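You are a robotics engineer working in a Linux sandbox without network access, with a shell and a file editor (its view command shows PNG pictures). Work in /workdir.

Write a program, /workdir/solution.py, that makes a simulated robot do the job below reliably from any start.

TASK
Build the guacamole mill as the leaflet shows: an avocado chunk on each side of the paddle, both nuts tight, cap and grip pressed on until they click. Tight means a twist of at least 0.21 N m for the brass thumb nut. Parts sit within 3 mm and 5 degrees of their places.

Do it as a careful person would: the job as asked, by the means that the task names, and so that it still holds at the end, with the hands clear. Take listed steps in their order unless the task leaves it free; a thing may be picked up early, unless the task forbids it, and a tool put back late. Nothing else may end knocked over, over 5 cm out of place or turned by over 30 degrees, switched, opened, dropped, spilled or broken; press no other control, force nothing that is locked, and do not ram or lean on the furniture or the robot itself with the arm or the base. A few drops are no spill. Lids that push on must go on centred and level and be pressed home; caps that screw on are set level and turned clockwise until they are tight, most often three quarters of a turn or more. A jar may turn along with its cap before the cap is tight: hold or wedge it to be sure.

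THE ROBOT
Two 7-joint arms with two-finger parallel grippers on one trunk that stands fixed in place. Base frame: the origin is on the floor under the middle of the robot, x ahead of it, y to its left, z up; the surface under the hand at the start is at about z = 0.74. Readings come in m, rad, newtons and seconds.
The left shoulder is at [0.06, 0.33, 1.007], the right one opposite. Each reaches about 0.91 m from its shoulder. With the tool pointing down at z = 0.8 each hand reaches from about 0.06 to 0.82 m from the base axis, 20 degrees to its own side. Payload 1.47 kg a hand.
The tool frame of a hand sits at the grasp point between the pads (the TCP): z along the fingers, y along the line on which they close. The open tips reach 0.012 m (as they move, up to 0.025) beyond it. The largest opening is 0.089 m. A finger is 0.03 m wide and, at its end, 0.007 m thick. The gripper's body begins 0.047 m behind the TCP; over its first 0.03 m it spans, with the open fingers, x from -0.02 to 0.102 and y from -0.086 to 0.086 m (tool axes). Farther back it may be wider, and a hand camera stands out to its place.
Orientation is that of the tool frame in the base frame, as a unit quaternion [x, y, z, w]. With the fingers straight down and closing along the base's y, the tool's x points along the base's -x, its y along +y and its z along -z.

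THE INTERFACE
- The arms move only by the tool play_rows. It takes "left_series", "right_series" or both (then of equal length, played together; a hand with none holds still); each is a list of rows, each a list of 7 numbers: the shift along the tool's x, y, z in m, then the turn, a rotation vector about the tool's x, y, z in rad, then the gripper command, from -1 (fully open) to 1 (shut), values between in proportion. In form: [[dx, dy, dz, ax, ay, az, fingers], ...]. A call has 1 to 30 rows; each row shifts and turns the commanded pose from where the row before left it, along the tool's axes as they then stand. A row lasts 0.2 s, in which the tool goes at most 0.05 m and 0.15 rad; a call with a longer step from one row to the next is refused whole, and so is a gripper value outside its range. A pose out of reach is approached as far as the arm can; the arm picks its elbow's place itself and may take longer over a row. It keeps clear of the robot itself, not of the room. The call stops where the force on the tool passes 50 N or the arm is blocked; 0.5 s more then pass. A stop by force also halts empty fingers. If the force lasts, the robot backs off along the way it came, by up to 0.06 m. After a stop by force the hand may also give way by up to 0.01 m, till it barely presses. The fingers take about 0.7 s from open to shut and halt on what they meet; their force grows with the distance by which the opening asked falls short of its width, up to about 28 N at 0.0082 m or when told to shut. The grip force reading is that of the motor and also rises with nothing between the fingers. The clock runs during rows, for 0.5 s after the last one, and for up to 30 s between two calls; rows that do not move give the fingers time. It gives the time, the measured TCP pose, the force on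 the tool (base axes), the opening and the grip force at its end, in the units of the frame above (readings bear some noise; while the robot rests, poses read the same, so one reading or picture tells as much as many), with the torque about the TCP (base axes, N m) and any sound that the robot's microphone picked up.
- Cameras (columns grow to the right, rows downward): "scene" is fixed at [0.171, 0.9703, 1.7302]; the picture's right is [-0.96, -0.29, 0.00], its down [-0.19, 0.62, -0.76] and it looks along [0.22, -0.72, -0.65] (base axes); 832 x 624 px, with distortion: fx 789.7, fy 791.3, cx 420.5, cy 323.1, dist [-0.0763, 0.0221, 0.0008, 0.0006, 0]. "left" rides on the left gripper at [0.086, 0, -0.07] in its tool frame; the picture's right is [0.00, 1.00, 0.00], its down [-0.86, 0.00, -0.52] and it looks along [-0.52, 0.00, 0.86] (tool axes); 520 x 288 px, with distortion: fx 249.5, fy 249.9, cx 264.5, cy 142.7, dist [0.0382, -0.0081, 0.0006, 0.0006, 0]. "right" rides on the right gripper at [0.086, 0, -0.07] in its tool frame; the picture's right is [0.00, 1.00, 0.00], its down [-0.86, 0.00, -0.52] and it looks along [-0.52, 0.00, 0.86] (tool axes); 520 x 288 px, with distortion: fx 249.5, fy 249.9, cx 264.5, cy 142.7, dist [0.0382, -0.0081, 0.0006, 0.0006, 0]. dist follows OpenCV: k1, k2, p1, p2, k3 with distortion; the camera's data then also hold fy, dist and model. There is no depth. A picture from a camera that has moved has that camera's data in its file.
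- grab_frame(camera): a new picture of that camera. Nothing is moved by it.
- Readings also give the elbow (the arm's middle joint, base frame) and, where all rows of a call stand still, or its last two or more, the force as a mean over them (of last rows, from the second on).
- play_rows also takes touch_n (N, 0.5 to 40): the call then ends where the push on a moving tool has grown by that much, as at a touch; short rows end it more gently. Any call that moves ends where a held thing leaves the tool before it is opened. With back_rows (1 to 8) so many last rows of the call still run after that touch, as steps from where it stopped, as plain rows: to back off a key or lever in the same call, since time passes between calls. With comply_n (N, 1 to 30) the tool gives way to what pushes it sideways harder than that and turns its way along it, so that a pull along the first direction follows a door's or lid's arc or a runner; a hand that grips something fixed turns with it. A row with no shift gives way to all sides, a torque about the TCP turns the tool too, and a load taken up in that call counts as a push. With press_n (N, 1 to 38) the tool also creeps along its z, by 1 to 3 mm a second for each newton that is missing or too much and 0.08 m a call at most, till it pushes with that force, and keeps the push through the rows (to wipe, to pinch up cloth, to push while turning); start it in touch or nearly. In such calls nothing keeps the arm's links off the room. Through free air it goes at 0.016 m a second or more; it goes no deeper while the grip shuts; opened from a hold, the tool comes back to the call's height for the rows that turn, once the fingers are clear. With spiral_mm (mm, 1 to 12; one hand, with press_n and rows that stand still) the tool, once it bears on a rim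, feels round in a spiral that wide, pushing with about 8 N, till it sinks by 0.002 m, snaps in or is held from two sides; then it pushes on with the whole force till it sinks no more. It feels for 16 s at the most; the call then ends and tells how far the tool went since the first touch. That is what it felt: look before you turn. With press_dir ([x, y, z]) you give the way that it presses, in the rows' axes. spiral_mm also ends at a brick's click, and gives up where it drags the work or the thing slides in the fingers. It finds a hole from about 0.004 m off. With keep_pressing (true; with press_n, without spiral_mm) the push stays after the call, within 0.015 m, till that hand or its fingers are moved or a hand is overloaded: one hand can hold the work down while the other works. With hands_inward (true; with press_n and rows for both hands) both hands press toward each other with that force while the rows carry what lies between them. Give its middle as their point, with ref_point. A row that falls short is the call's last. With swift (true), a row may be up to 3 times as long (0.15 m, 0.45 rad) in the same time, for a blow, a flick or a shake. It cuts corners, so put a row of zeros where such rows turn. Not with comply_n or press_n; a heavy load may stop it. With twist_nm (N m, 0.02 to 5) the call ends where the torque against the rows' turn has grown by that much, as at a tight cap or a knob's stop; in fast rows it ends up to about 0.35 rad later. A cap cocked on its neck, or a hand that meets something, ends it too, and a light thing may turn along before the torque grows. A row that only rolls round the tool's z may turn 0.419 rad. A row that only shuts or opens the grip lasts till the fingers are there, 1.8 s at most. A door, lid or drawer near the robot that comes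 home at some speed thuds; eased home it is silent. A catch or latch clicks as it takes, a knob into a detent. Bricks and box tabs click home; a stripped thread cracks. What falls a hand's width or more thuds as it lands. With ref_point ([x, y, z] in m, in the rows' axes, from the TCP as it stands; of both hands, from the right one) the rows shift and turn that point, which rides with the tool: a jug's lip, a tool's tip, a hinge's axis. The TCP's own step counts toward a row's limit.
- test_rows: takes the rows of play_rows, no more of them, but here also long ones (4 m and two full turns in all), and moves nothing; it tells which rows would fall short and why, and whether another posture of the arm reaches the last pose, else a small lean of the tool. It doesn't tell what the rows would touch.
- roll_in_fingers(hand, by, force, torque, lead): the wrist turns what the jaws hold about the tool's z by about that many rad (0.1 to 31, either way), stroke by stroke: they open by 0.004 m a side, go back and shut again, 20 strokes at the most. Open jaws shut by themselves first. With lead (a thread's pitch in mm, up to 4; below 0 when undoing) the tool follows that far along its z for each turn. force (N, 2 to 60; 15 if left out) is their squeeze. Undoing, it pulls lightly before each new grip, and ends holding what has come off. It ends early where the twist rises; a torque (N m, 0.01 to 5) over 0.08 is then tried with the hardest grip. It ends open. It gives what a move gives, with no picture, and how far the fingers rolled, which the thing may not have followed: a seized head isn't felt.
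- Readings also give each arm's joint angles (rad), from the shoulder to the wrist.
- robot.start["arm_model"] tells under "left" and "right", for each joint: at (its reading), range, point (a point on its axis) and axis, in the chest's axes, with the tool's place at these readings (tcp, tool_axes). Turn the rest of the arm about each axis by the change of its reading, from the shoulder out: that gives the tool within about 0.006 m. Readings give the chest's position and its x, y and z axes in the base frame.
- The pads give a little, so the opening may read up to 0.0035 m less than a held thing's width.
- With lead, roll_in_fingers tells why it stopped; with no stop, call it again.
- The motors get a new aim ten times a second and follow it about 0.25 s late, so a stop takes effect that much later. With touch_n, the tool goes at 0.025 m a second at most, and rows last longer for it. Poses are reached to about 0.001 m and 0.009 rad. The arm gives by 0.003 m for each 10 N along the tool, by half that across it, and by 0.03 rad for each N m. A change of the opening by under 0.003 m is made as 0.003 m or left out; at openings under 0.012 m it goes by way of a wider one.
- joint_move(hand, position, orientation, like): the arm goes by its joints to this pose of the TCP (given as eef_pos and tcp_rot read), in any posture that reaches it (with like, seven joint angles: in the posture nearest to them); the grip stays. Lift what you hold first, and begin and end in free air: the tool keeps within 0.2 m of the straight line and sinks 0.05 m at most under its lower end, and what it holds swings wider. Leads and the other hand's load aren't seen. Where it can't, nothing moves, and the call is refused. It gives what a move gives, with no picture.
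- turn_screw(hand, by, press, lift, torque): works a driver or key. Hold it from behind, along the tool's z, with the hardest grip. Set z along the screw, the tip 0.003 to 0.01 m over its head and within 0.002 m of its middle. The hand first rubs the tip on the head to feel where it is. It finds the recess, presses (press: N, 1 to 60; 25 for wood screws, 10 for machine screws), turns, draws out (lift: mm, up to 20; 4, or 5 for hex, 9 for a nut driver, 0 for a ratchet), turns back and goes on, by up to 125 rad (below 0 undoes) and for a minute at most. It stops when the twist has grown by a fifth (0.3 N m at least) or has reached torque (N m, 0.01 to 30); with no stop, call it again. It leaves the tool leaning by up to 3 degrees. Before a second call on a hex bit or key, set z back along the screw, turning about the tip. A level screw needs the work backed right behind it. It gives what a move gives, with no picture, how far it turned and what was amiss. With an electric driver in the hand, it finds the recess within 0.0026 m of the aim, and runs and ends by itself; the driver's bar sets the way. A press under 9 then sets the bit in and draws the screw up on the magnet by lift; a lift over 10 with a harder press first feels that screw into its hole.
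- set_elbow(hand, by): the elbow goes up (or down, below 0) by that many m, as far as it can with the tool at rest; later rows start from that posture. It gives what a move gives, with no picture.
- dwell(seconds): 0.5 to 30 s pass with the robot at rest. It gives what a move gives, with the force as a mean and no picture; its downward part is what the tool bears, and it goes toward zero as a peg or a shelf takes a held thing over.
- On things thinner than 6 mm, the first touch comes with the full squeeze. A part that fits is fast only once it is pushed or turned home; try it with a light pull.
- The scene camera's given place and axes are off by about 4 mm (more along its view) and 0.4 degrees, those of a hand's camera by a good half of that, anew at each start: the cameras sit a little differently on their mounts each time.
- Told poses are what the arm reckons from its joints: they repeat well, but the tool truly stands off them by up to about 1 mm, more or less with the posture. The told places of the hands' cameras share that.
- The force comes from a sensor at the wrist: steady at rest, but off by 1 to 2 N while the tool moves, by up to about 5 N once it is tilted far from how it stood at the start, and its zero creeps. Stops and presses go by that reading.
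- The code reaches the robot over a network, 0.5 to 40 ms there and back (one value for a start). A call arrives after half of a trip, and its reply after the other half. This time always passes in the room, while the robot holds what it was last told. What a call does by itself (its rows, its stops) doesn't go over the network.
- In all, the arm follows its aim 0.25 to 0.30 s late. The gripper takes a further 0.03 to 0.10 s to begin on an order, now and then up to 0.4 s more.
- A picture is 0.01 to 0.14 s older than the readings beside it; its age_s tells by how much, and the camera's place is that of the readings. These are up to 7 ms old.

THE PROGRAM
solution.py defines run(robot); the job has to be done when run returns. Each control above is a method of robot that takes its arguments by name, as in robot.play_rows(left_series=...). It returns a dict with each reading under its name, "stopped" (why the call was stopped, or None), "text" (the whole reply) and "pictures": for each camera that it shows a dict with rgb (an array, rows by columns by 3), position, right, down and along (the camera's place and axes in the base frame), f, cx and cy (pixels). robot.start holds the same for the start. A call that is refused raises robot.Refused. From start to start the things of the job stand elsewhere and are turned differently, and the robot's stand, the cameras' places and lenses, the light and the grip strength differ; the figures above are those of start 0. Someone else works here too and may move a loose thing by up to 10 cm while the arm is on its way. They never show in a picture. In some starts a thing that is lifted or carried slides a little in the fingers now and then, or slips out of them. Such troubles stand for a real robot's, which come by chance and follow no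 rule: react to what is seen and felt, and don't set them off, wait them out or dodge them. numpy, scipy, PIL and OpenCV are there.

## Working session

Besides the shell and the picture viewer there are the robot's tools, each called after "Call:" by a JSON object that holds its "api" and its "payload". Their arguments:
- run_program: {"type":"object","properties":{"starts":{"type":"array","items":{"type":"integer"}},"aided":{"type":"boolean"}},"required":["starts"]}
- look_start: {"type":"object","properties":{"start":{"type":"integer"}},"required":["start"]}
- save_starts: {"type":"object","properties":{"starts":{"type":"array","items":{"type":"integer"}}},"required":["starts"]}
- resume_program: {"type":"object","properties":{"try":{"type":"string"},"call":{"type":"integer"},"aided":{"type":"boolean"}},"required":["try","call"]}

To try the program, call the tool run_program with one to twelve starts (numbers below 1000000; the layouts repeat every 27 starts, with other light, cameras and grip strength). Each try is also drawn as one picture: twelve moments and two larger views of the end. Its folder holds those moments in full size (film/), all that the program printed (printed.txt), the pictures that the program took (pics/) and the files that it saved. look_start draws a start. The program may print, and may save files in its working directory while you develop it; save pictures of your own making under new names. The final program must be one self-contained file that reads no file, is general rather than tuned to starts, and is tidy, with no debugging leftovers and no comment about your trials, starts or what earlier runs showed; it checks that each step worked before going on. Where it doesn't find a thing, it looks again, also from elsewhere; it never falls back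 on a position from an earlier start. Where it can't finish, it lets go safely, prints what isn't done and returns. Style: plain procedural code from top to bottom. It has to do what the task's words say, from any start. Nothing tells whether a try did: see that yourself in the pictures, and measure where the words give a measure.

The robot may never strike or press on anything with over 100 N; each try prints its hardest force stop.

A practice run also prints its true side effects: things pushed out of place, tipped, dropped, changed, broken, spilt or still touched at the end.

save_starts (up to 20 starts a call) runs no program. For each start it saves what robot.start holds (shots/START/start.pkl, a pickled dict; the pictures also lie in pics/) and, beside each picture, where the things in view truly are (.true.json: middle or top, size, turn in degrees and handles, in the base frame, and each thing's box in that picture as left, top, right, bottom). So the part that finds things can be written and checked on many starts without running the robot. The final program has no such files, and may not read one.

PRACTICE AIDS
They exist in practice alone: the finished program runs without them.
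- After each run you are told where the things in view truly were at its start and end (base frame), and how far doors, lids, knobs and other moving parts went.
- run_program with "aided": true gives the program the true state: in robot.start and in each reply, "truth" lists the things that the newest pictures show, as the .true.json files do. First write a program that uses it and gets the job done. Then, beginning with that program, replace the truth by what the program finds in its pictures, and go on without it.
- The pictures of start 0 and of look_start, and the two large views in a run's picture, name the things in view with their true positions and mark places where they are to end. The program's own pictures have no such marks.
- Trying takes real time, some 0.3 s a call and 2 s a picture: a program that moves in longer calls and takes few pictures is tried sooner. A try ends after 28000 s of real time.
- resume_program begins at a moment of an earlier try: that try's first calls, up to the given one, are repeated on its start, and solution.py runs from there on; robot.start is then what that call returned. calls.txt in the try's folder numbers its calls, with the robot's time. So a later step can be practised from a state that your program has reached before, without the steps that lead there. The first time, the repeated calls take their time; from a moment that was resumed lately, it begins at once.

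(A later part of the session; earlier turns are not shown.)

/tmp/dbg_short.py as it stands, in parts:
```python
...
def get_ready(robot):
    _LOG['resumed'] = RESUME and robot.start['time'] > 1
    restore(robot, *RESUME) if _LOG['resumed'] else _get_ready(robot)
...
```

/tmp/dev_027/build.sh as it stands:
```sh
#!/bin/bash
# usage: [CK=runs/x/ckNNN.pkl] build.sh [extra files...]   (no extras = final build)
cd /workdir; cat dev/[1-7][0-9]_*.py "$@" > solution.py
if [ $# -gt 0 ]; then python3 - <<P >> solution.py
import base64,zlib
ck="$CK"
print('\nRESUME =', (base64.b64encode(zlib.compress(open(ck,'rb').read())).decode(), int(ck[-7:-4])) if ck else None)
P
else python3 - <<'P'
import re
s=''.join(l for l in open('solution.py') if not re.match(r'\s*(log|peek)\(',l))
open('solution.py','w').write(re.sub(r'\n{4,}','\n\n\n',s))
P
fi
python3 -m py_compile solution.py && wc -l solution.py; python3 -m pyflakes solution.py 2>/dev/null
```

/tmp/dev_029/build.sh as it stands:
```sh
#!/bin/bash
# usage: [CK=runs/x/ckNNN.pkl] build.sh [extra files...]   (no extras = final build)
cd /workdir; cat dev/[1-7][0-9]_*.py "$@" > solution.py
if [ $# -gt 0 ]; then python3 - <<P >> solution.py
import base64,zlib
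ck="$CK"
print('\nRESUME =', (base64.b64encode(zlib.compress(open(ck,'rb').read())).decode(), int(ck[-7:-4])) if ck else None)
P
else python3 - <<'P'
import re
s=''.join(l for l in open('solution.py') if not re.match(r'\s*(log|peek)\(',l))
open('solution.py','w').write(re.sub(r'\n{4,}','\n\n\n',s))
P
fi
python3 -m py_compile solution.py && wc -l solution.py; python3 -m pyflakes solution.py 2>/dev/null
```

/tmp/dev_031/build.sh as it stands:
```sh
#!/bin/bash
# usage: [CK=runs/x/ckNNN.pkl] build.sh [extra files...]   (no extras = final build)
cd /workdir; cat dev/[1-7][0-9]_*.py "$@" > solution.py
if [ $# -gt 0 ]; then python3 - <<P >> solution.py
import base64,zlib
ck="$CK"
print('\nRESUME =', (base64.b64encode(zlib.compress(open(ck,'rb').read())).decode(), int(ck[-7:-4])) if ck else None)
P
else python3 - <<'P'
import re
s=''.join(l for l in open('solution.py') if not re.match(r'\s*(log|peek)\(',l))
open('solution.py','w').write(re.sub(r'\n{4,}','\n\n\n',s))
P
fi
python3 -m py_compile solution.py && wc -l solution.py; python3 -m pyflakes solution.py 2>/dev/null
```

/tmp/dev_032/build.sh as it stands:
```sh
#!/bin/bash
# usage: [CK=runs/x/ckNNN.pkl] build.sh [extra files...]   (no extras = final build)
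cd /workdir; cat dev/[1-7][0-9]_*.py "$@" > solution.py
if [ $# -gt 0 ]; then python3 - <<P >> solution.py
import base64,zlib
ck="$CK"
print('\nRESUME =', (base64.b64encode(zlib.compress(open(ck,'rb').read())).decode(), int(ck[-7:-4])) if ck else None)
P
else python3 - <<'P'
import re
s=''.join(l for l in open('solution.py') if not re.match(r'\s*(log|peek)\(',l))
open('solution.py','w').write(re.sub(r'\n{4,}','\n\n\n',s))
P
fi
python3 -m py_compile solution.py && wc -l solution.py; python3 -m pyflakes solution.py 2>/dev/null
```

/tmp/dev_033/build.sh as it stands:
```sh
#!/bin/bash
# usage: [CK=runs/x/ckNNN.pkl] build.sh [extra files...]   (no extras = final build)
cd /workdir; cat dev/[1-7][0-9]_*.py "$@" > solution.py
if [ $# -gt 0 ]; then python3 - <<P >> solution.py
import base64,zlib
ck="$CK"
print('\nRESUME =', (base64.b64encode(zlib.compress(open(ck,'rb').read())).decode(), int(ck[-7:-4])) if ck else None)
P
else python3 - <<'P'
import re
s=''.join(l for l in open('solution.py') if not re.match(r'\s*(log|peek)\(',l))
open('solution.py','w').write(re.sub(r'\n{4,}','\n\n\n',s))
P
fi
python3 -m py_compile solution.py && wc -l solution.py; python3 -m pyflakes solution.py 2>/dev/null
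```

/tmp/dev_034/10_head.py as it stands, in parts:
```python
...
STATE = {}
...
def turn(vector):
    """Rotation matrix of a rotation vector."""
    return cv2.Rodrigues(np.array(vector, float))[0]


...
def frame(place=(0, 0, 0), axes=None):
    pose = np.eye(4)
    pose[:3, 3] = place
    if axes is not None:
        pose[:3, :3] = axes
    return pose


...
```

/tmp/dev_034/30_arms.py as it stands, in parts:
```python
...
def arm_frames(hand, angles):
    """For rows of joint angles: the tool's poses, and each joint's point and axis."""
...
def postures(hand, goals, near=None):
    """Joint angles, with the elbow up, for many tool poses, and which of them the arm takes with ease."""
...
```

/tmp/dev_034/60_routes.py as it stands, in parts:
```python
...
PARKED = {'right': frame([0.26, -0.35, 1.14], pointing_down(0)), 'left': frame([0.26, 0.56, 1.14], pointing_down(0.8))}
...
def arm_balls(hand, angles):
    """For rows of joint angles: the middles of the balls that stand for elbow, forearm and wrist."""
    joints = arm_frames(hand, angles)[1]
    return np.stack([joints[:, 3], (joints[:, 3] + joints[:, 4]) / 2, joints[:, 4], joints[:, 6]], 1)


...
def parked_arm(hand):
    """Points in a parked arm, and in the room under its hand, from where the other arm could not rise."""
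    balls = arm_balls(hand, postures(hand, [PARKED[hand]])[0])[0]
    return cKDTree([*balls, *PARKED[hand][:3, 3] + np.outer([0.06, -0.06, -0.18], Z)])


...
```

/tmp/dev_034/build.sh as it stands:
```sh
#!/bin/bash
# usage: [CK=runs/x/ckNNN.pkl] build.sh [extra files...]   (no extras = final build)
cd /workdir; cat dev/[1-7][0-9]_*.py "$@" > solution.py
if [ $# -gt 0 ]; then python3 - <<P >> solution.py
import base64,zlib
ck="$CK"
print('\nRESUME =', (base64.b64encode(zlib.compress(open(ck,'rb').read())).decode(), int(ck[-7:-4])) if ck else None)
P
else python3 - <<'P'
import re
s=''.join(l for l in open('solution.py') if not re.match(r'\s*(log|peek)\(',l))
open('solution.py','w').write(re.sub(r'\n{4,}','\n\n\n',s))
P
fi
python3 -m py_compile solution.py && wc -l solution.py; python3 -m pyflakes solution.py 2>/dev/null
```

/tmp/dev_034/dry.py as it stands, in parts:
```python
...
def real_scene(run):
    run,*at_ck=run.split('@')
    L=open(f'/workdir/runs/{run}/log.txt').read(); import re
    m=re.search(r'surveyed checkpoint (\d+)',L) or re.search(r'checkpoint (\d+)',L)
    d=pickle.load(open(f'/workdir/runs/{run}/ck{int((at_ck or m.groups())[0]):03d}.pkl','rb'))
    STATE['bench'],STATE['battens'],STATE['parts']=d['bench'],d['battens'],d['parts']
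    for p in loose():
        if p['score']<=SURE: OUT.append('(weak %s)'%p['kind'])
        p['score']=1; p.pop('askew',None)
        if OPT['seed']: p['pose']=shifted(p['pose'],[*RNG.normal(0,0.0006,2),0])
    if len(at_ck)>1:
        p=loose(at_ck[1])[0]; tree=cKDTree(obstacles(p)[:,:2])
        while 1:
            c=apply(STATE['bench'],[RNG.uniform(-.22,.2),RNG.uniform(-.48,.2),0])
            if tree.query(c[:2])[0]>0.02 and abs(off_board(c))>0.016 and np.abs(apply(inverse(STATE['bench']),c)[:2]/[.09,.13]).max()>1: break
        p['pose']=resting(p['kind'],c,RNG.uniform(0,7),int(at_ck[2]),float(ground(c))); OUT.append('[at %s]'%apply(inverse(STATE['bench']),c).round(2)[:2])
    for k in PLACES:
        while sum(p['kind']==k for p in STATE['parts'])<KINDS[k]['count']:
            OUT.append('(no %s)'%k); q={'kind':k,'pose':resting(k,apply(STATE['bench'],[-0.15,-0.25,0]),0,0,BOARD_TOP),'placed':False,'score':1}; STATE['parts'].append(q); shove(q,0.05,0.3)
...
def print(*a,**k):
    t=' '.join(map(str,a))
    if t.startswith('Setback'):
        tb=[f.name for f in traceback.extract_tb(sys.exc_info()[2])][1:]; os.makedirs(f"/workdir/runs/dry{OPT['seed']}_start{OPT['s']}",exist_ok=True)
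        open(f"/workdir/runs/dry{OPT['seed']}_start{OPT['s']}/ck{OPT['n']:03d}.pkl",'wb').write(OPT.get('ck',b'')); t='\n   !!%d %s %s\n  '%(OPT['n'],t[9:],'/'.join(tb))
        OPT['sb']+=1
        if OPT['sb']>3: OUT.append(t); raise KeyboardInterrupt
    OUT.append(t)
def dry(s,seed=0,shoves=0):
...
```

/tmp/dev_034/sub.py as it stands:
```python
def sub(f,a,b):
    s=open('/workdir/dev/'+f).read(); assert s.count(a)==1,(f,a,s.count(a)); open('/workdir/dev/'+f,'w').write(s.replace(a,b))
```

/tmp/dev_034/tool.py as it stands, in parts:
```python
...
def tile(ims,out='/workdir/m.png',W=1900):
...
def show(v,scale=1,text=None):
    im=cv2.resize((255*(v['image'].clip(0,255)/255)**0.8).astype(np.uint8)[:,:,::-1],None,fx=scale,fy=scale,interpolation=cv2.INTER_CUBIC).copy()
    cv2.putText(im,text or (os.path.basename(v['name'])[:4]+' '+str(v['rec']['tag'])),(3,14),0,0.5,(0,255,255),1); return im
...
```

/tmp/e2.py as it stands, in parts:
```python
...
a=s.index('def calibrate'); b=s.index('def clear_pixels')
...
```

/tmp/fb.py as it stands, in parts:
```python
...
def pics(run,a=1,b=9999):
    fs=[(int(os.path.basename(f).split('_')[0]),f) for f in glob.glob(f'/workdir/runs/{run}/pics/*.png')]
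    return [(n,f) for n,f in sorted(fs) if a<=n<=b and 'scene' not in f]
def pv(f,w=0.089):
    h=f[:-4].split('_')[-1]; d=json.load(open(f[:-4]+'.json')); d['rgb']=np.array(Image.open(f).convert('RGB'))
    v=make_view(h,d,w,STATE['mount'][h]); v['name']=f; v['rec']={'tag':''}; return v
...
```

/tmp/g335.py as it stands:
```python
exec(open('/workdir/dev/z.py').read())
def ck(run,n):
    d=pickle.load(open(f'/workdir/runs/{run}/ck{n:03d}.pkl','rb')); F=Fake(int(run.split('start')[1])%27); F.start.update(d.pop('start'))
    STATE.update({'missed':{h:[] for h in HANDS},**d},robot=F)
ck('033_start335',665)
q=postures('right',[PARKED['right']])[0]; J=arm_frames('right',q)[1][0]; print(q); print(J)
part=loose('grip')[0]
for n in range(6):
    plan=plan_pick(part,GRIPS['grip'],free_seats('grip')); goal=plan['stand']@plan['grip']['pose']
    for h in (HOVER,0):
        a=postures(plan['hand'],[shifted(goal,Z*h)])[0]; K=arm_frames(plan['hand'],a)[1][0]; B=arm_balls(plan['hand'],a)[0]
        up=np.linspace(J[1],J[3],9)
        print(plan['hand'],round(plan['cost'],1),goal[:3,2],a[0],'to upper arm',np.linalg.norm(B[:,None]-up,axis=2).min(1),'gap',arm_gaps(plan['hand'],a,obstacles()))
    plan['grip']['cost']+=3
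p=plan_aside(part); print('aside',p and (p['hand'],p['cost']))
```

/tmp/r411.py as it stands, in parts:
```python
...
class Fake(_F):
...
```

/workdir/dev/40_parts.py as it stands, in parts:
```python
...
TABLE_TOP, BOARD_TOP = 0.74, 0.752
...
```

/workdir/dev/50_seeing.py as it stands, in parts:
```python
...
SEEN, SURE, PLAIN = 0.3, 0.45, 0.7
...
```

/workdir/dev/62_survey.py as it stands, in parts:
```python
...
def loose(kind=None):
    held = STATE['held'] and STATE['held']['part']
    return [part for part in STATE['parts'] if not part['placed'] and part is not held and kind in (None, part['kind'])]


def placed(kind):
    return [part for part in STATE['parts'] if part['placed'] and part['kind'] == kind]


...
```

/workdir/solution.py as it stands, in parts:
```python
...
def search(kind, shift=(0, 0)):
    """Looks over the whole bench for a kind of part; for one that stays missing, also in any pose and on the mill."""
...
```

```bash
cd /workdir; python3 - <<'E'
exec(open('/workdir/dev/sub.py').read())
sub('60_routes.py','''    """Points in a parked arm, and in the room under its hand, from where the other arm could not rise."""
    balls = arm_balls(hand, postures(hand, [PARKED[hand]])[0])[0]
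    return cKDTree([*balls, *PARKED[hand][:3, 3] + np.outer([0.06, -0.06, -0.18], Z)])
''','''    """Points in a parked arm from its shoulder on, and in the room under its hand, from where the other arm could not rise."""
    angles = postures(hand, [PARKED[hand]])[0]
    shoulder = arm_frames(hand, angles)[1][0, 0]
    return cKDTree([shoulder, *arm_balls(hand, angles)[0], *PARKED[hand][:3, 3] + np.outer([0.06, -0.06, -0.18], Z)])
''')
import re
L={}
for l in open('/tmp/a.txt').readlines()+open('/tmp/b.txt').readlines():
    w=l.split(); L[int(w[0])]=(w[1],float(w[2]),float(w[3]),float(w[4]))
open('/workdir/dev/leaflets.txt','w').write(repr(L))
s=open('/workdir/dev/dry.py').read()
s=s.replace("    for p in loose():\n        if p['score']<=SURE","    _,x,y,h=eval(open('/workdir/dev/leaflets.txt').read())[OPT['s']]; placed('leaflet')[0]['pose']=STATE['bench']@frame([x,y,TABLE_TOP-BOARD_TOP],turn(Z*np.radians(h)))\n    for p in loose():\n        if p['score']<=SURE")
open('/workdir/dev/dry.py','w').write(s)
print(' '.join(L[k][0] for k in sorted(L)))
order=[11,12,26,10,5,20,15,17,1,3,19,21,22,14,13,18,23,24,25,0,2,4,6,7,8,9,16]
open('/tmp/d1.lst','w').write(' '.join(L[k][0] for k in order[::2])); open('/tmp/d2.lst','w').write(' '.join(L[k][0] for k in order[1::2]))
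E
OMP_NUM_THREADS=1 python3 /tmp/g335.py | tail -13 | cut -c1-60
(OMP_NUM_THREADS=1 nohup python3 dev/dry.py $(cat /tmp/d1.lst) > /tmp/dry1.txt 2>&1 &) ; (OMP_NUM_THREADS=1 nohup python3 dev/dry.py $(cat /tmp/d2.lst) > /tmp/dry2.txt 2>&1 &)
cat > /tmp/p415.py <<'E'
exec(open('/tmp/fb.py').read())
run=sys.argv[1]; get_ready(Fake(int(run.split('start')[1])%27))
P=pics(run,int(sys.argv[2]),int(sys.argv[3]))
tile([show(pv(f),float(sys.argv[4])) for n,f in P])
E
python3 /tmp/p415.py 034_start415 175 300 0.72
```

```text
033_start324 033_start325 031_start272 032_start300 031_start274 033_start329 031_start276 033_start331 032_start305 031_start279 031_start280 033_start335 033_start336 031_start283 033_start338 032_start312 033_start340 032_start314 033_start342 032_start289 033_start344 032_start291 033_start346 032_start293 032_start294 032_start295 033_start350
left 9.8 [ 0.5402 -0.0277 -0.8411] [ 1.3139  0.3744  0.     
left 9.8 [ 0.5402 -0.0277 -0.8411] [ 1.3     0.503   0.     
left 12.8 [ 0.5402 -0.0277 -0.8411] [ 1.3139  0.3744  0.    
left 12.8 [ 0.5402 -0.0277 -0.8411] [ 1.3     0.503   0.    
left 15.8 [ 0.5402 -0.0277 -0.8411] [ 1.3139  0.3744  0.    
left 15.8 [ 0.5402 -0.0277 -0.8411] [ 1.3     0.503   0.    
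left 18.8 [ 0.5402 -0.0277 -0.8411] [ 1.3139  0.3744  0.    
left 18.8 [ 0.5402 -0.0277 -0.8411] [ 1.3     0.503   0.    
left 21.8 [ 0.5402 -0.0277 -0.8411] [ 1.3139  0.3744  0.    
left 21.8 [ 0.5402 -0.0277 -0.8411] [ 1.3     0.503   0.    
left 24.8 [ 0.5402 -0.0277 -0.8411] [ 1.3139  0.3744  0.    
left 24.8 [ 0.5402 -0.0277 -0.8411] [ 1.3     0.503   0.    
aside ('right', np.float64(7.932905090373479))
```

View /workdir/m.png

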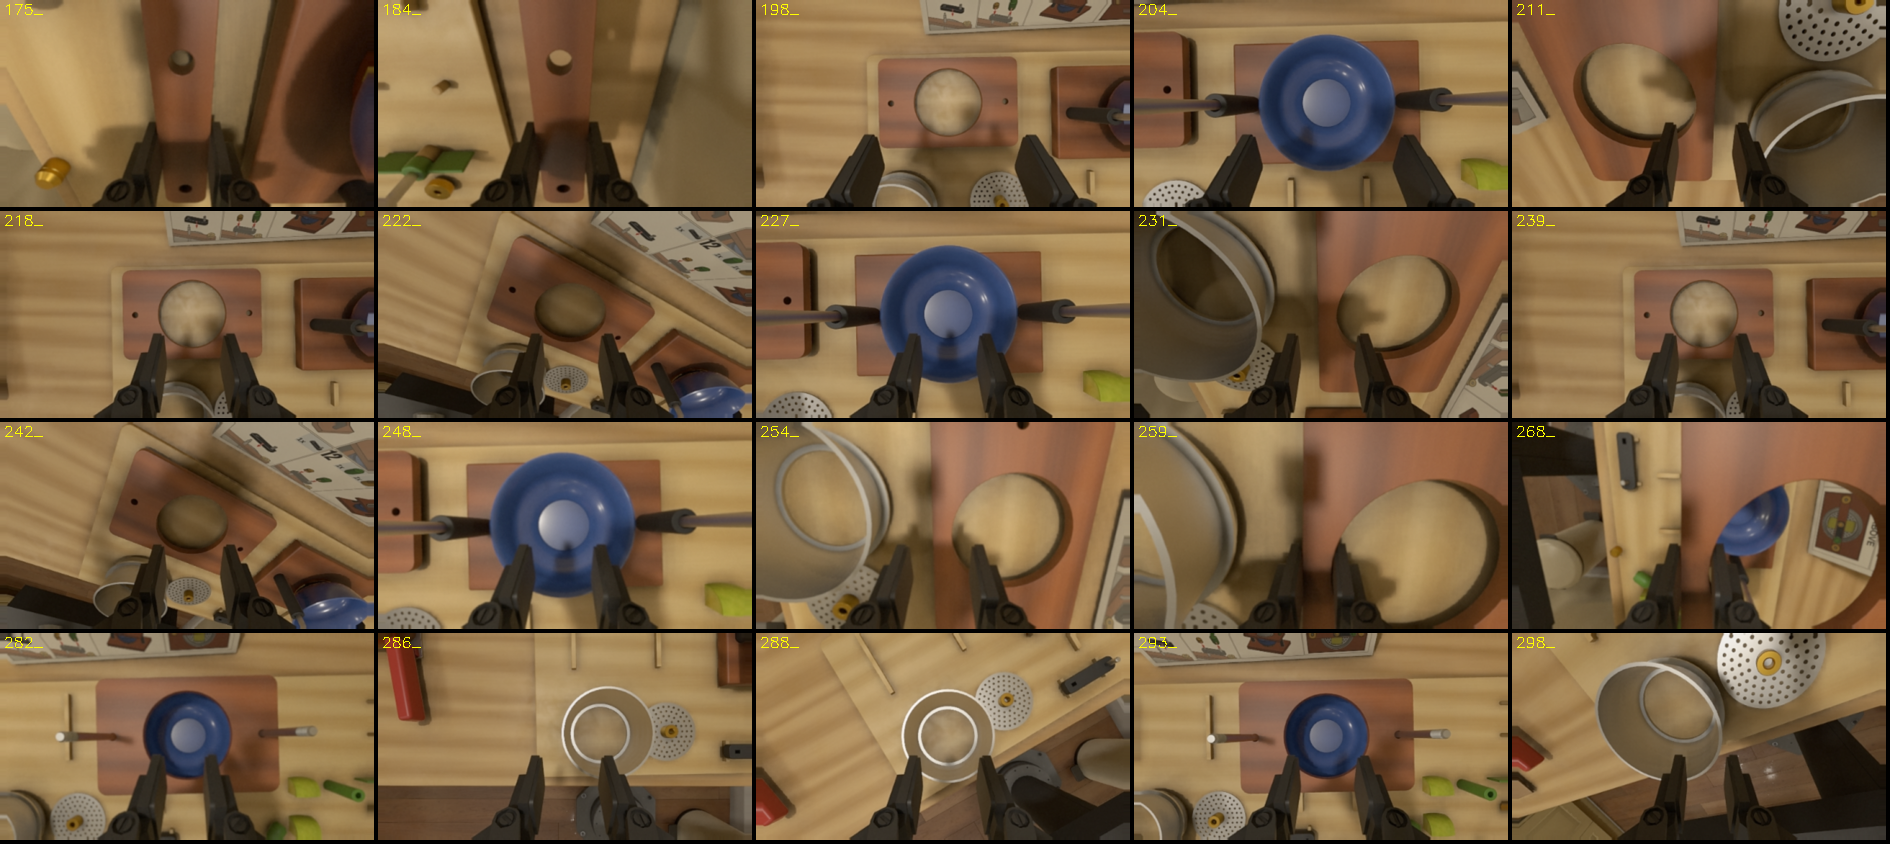

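```bash
cd /workdir; dev/build.sh; cat dev/10_head.py; python3 - <<'E'
import ast,re
s=open('/workdir/solution.py').read(); t=ast.parse(s)
names=[n.name for n in t.body if isinstance(n,ast.FunctionDef)]
for n in t.body:
    if isinstance(n,ast.Assign):
        for x in ast.walk(n.targets[0]):
            if isinstance(x,ast.Name): names.append(x.id)
print('unused:',[n for n in names if len(re.findall(r'\b'+n+r'\b',s))<2])
print('long:',[(i+1,len(l)) for i,l in enumerate(s.split('\n')) if len(l)>130])
print([l for l in s.split('\n') if re.search(r'log\(|peek|_tb|open\(|start \d|trial',l)])
E
cp /tmp/solution_034.py solution.py; cat /tmp/dry1.txt /tmp/dry2.txt
```

```text
2287 solution.py
"""Builds the guacamole mill in the leaflet's order, by sight and by touch."""

import collections
import functools

import cv2
import numpy as np
from scipy.spatial import ConvexHull, cKDTree
from scipy.spatial.transform import Rotation

MM = 0.001
X, Y, Z = np.eye(3)
HANDS = ('right', 'left')
SHOULDERS = {'right': (0.06, -0.33), 'left': (0.06, 0.33)}
STATE = {}


class Setback(Exception):
    """A step did not go as planned."""


# ---------------------------------------------------------------- geometry

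def unit(v):
    return np.asarray(v, float) / max(np.linalg.norm(v), 1e-12)


def turn(vector):
    """Rotation matrix of a rotation vector."""
    return cv2.Rodrigues(np.array(vector, float))[0]


def turn_of(matrix):
    """Rotation vector of a rotation matrix."""
    return Rotation.from_matrix(matrix[:3, :3]).as_rotvec()


def frame(place=(0, 0, 0), axes=None):
    pose = np.eye(4)
    pose[:3, 3] = place
    if axes is not None:
        pose[:3, :3] = axes
    return pose


def inverse(pose):
    return np.linalg.inv(pose)


def apply(pose, points):
    return np.asarray(points, float) @ pose[:3, :3].T + pose[:3, 3]


def shifted(pose, by):
    return frame(pose[:3, 3] + by, pose[:3, :3])


def swing(start, end):
    """The smallest rotation that takes one direction to another."""
    start, end = unit(start), unit(end)
    axis = np.cross(start, end)
    if np.linalg.norm(axis) < 1e-9:
        axis = np.cross(start, X if abs(start[0]) < 0.9 else Y)
    return turn(unit(axis) * np.arccos(np.clip(start @ end, -1, 1)))


def lean_of(pose):
    """Angle between a thing's own z and the vertical, in degrees."""
    return np.degrees(np.arccos(np.clip(pose[2, 2], -1, 1)))


def heading_of(pose):
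    level = swing(pose[:3, 2], Z) @ pose[:3, :3]
    return np.arctan2(level[1, 0], level[0, 0])


def wrap(angle, period=2 * np.pi):
    return (angle + period / 2) % period - period / 2


def circle(radius, z, x=0.0, y=0.0):
    count = int(np.clip(1300 * radius, 16, 72))
    angle = (np.arange(count) + 0.5) * 2 * np.pi / count
    return np.c_[x + radius * np.cos(angle), y + radius * np.sin(angle), np.full(count, float(z))]


def lathe(*profile, x=0.0, y=0.0):
    """Points on a turned shape, from (radius, height) pairs; all in mm."""
    rings = [np.linspace(a, b, int(np.hypot(*np.subtract(a, b)) / 5) + 2) for a, b in zip(profile, profile[1:])]
    return np.vstack([circle(radius * MM, z * MM, x * MM, y * MM) for radius, z in np.vstack(rings or profile)])


def slab(width, length, low, high, corner=0.0, y=0.0, spacing=5):
    """Points in a plate with rounded corners and its length along y; all in mm."""
    grid = np.meshgrid(*[np.linspace(a, b, int((b - a) / spacing) + 2) for a, b in
                         ((-width / 2, width / 2), (-length / 2, length / 2), (low, high))])
    points = np.stack(grid, -1).reshape(-1, 3)
    beyond = points - np.clip(points, *np.outer([-1, 1], [width / 2 - corner, length / 2 - corner, np.inf]))
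    points -= beyond * np.maximum(0, 1 - corner / (np.linalg.norm(beyond, axis=1)[:, None] + 1e-9))
    return (points + Y * y) * MM
unused: ['run']
long: []
["    return edge_rows(view, spots, pixels, normals, reach, -np.log(view['image'].mean(2) + 10))", "        logs = np.log(cv2.GaussianBlur(view['image'], (0, 0), 0.6) + 6)"]
```

```bash
sleep 560; cat /tmp/dry1.txt /tmp/dry2.txt
```

```text
11:0 84s lon:r1.3@60 lon:r1.3@60 bow:r0.9 >bri:r3.0 dec:l1.1 hop:l0.7 sie:l2.6 pad:r0.5 chu:r5.7@9 chu:r8.0@9 sho:r1.0@60 sho:r1.0@60 bri:r1.0 nut:r2.0 >nut:r9.9@9 nut:r2.1 cra:r1.1 gri:l9.6 cap:r2.5 The mill is built.
26:0 145s lon:r1.3@60 lon:r2.9 bow:r1.0 >bri:r10.3 dec:l1.2 hop:l0.8 sie:l2.9 pad:r0.4 >sho:r0.8 chu:r6.4@9 chu:r9.7@16 sho:r1.0@60 sho:r2.4@60 bri:r2.7 nut:r2.4 >nut:r16.4 >nut:r7.4@12 nut:r2.9 cra:r1.1 >gri:r6.7 gri:r0.7 cap:r2.5 The mill is built.
5:0 175s lon:r1.3@60 lon:r1.3@60 bow:r0.9 >bri:r2.4 dec:l1.1 hop:l0.8 sie:l2.6 pad:r0.5 chu:r5.7@9 chu:r7.0@9 sho:r1.0@60 sho:r2.4@60 bri:r1.0 >nut:r3.8 nut:r2.0 >nut:r19.0@5 >nut:r7.2@9 nut:r2.4 cra:r1.1 >gri:r7.3 gri:l0.9 >cap:r18.3 >cap:l5.6@12 cap:l3.1 The mill is built.
15:0 133s lon:r1.3@60 lon:r1.4@60 bow:r0.9 >bri:r2.4 >cap:r2.2 dec:l1.2 hop:l0.8 sie:r3.6 pad:r0.5 chu:r6.9@5 chu:r6.6@9 sho:r1.0@60 sho:r4.4@20 bri:r1.7 nut:r2.0 nut:r2.0 cra:r1.2 >gri:r8.1 gri:r3.2 cap:r2.4 The mill is built.
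12:0 91s lon:r1.3@60 lon:r1.3@60 bow:r0.9 >bri:l5.7 >cap:r3.2 dec:l1.1 hop:l0.7 sie:l2.6 pad:r0.5 chu:r5.7@9 chu:r7.1@9 sho:r1.0@60 sho:r3.0 bri:l3.1 nut:r2.1 nut:r2.3 cra:r1.1 gri:r4.5 cap:r2.4 The mill is built.
10:0 143s lon:r1.3@60 lon:r1.9@60 bow:r0.9 >bri:r7.9 dec:l1.3 hop:l0.8 sie:r3.6 pad:r0.5 >sho:r0.8 chu:r6.2@9 chu:r8.1@9 sho:r1.0@60 sho:r1.3@60 bri:r2.8 nut:r2.8 >nut:r28.3 >nut:r19.1@9 >nut:r5.8@12 nut:r2.1 cra:r1.2 >gri:r6.7 gri:r0.7 cap:r2.6 The mill is built.
20:0 82s lon:r1.3@60 lon:r1.3@60 bow:r0.9 >bri:r2.3 dec:l1.1 hop:l0.8 sie:l2.6 pad:r0.5 chu:r5.7@9 chu:r6.3@9 sho:r4.3 sho:r3.0 bri:r1.0 nut:r2.1 >nut:r9.0 nut:r2.1 cra:r1.3 gri:r6.9 cap:r3.9 The mill is built.
17:0 125s lon:r1.3@60 lon:r2.8@60 bow:r0.9 >bri:r6.3 dec:l1.2 hop:l0.8 sie:l2.8 pad:r0.4 chu:r7.1@9 chu:r9.1@16 sho:r1.0@60 sho:r3.7 bri:r0.8 nut:r2.1 >nut:r5.1 nut:r2.9 cra:r1.1 >gri:r8.8 gri:l3.9 cap:r3.3 The mill is built.
3:0 73s lon:r1.3@60 lon:r5.1@20 bow:r0.9 >bri:r3.6 dec:l1.2 hop:l0.8 sie:l2.6 pad:r0.4 chu:r5.7@9 chu:r6.3@9 sho:r1.0@60 sho:r3.0@20 bri:r1.5 nut:r2.0 nut:r2.1 cra:r1.3 gri:r3.2 cap:r2.5 The mill is built.
```

```bash
sleep 570
```

```text
(no output)
```

```bash
for i in $(seq 55); do pgrep -f dev/dry.py >/dev/null || break; sleep 10; done; tail -n +5 /tmp/dry1.txt; tail -n +6 /tmp/dry2.txt
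```

```text
1:0 148s lon:r1.3@60 lon:r1.7@60 bow:r0.9 >bri:r4.0 dec:l1.6 hop:l0.8 sie:l2.6 pad:r0.5 chu:r6.5@9 chu:r8.6@9 sho:r1.0@60 sho:r1.1@60 bri:r1.6 nut:r2.2 >nut:r7.4 nut:r2.1 cra:r1.3 >gri:r8.6 gri:r1.8 >cap:l4.5@5 cap:l2.7 The mill is built.
19:0 82s lon:r1.3@60 lon:r1.3@60 bow:r0.9 >bri:l6.0 dec:l1.1 hop:l0.8 sie:l2.6 pad:r0.5 chu:r5.7@9 chu:r6.4@9 sho:r1.0@60 sho:r1.0@60 bri:l3.4 nut:r2.1 nut:r2.1 cra:r1.1 gri:r6.3 cap:r2.5 The mill is built.
22:0 90s lon:r1.3@60 lon:r3.2 bow:r0.9 >bri:r4.8 dec:l1.3 hop:l0.8 sie:r3.6 pad:r0.5 chu:r6.2@9 chu:r6.4@9 sho:r1.0@60 sho:r3.4 bri:r0.8 nut:r2.2 nut:r2.1 cra:r1.3 >gri:r10.3 gri:r3.2 
   !!35 there is no way to move the cap aside. advance/put_in/set_aside
   
   !!36 there is no way to move the cap aside. advance/put_in/set_aside
   cap:r5.1 The mill is built.
13:0 132s lon:r1.3@60 lon:r1.4@60 bow:r0.9 >gri:r8.7 >bri:l5.5 dec:l1.2 hop:l0.8 sie:l2.6 pad:r0.5 chu:r5.8@9 chu:r6.6@9 sho:r1.0@60 sho:r1.0@60 bri:l1.0 nut:r2.3 >nut:r6.7 nut:r2.1 cra:r1.6 gri:r3.1 cap:r2.6 The mill is built.
23:0 83s lon:r1.3@60 lon:r1.3@60 bow:r0.9 >bri:r5.0 dec:l1.8 hop:l0.8 sie:l3.4 pad:r0.5 chu:r6.4@9 chu:r6.7@9 sho:r1.0@60 sho:r1.0@60 bri:r0.8 nut:r2.1 nut:r2.1 cra:r1.3 gri:r0.8 cap:r2.6 The mill is built.
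25:0 85s lon:r1.3@60 lon:r2.8@60 bow:r0.9 >bri:r7.0 >cap:r0.9 dec:l1.2 hop:l0.8 sie:l2.8 pad:r0.5 chu:r7.1@9 chu:r8.3@16 sho:r1.0@60 sho:r3.8 bri:r1.6 nut:r2.3 nut:r2.9 cra:r1.3 gri:l7.4 cap:r2.5 The mill is built.
2:0 106s lon:r1.3@60 lon:r3.6@40 bow:r0.9 >bri:r2.9 >cap:l2.8 dec:l1.7 hop:l0.8 sie:l2.6 pad:r0.5 chu:r7.5@9 chu:r6.2@9 sho:r1.0@60 sho:r2.9 bri:r1.0 nut:r2.1 >nut:r18.6@5 >nut:r5.6@12 nut:r2.1 cra:r1.1 gri:r3.3 cap:l2.4 The mill is built.
6:0 81s lon:r1.3@60 lon:r1.3@60 bow:r1.0 >bri:r2.4 >cap:r1.0 dec:l1.1 hop:l0.8 sie:l2.6 pad:r0.5 chu:r5.7@9 chu:r7.1@9 sho:r1.0@60 sho:r1.0@60 bri:r1.0 nut:r2.0 nut:r2.4 cra:r1.1 gri:r5.5 cap:r2.4 The mill is built.
8:0 118s lon:r1.3@60 lon:r1.8@60 bow:r0.9 >bri:l5.9 dec:l1.2 hop:l0.8 sie:l2.6 pad:r0.4 chu:r5.7@9 chu:r6.3@9 sho:r1.0@60 sho:r3.2 bri:l1.6 nut:r2.0 nut:r2.1 cra:r1.1 >gri:l8.7 gri:r1.7 cap:r2.5 The mill is built.
16:0 118s lon:r1.3@60 lon:r1.5@60 bow:r0.9 >bri:r5.0 >gri:r11.0 dec:l1.7 hop:l0.8 sie:l2.6 pad:r0.4 chu:r5.7@9 chu:r6.3@9 sho:r1.0@60 sho:r3.4 bri:r1.6 nut:r2.8 >nut:r4.8@5 nut:r2.1 cra:r1.3 gri:r3.4 cap:r2.4 The mill is built.
21:0 84s lon:r1.3@60 lon:r1.4@60 bow:r0.9 >bri:r2.6 dec:l1.2 hop:l0.8 sie:l2.6 pad:r0.5 chu:r5.2@5 chu:r5.8@9 sho:r1.0@60 sho:r2.4@60 bri:r1.0 nut:r2.7 nut:r2.2 cra:r1.2 gri:l8.5 cap:r2.5 The mill is built.
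14:0 127s lon:r1.3@60 lon:r3.2@20 bow:r0.9 >bri:r2.6 dec:l1.1 hop:l0.8 sie:l2.6 pad:r0.5 chu:r5.7@9 chu:r6.3@9 sho:r1.0@60 sho:r1.0@60 bri:r1.0 nut:r2.5 >nut:r16.1 >nut:r5.2@12 nut:r2.1 cra:r1.1 gri:r3.3 >cap:r11.1@9 cap:l2.7 The mill is built.
18:0 83s lon:r10.2@60 lon:r3.6@40 bow:r1.0 >bri:r4.8 dec:l4.3 hop:l0.9 sie:r3.6 pad:r0.5 chu:r7.2@9 chu:r9.8@20 sho:r2.4@60 sho:r3.8 bri:r1.0 nut:r2.9 nut:r6.3 cra:r1.5 gri:r4.6 cap:r3.1 The mill is built.
24:0 76s lon:r1.3@60 lon:r1.3@60 bow:r0.9 >bri:r2.8 dec:l1.1 hop:l0.8 sie:l2.6 pad:r0.5 chu:r5.7@9 chu:r6.3@9 sho:r1.0@60 sho:r1.0@60 bri:r1.0 nut:r2.0 nut:r2.1 cra:r1.1 gri:r0.7 cap:r2.4 The mill is built.
0:0 81s lon:r1.3@60 lon:r3.6@60 bow:r0.9 >bri:r5.0 dec:r2.3 hop:l0.9 sie:r3.6 pad:r0.5 chu:r6.5@9 chu:r6.4@9 sho:r1.0@60 sho:r2.9 bri:r0.8 nut:r2.3 >nut:r4.8 nut:r2.1 cra:r1.2 gri:r4.5 cap:r3.5 The mill is built.
4:0 86s lon:r1.3@60 lon:r4.9@40 bow:r0.9 >bri:r3.1 dec:l1.2 hop:l0.8 sie:l2.6 pad:r0.5 chu:r5.3@5 chu:r5.8@9 sho:r1.0@60 sho:r3.4 bri:r0.8 nut:r2.8 >nut:r2.8 nut:r2.0 cra:r1.1 gri:r6.4 cap:r2.4 The mill is built.
7:0 89s lon:r1.3@60 lon:r2.8@20 bow:r0.9 >bri:r4.6 dec:l1.2 hop:l0.8 sie:l2.8 pad:r0.5 chu:r7.1@9 chu:r8.3@16 sho:r1.0@60 sho:r2.4@60 bri:r0.8 nut:r2.1 >nut:r5.5 nut:r2.8 cra:r1.1 gri:l7.1 cap:r3.1 The mill is built.
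9:0 76s lon:r1.3@60 lon:r1.3@60 bow:r0.9 >bri:r3.6 dec:l1.1 hop:l0.8 sie:l2.6 pad:r0.4 chu:r5.7@9 chu:r6.3@9 sho:r1.0@60 sho:r1.0@60 bri:r1.6 nut:r2.1 nut:r2.6 cra:r1.1 gri:r3.5 cap:r2.5 The mill is built.
```

```bash
cd /workdir; dev/build.sh; cp solution.py /tmp/solution_037.py; rm -rf /tmp/dev_037; cp -r dev /tmp/dev_037; md5sum solution.py; df -h /workdir | tail -1
```

```text
2287 solution.py
4f5ea41e86df85dec6f0efc21a7dac2d  solution.py
/dev/vda        252G   11G   72G  13% /
```

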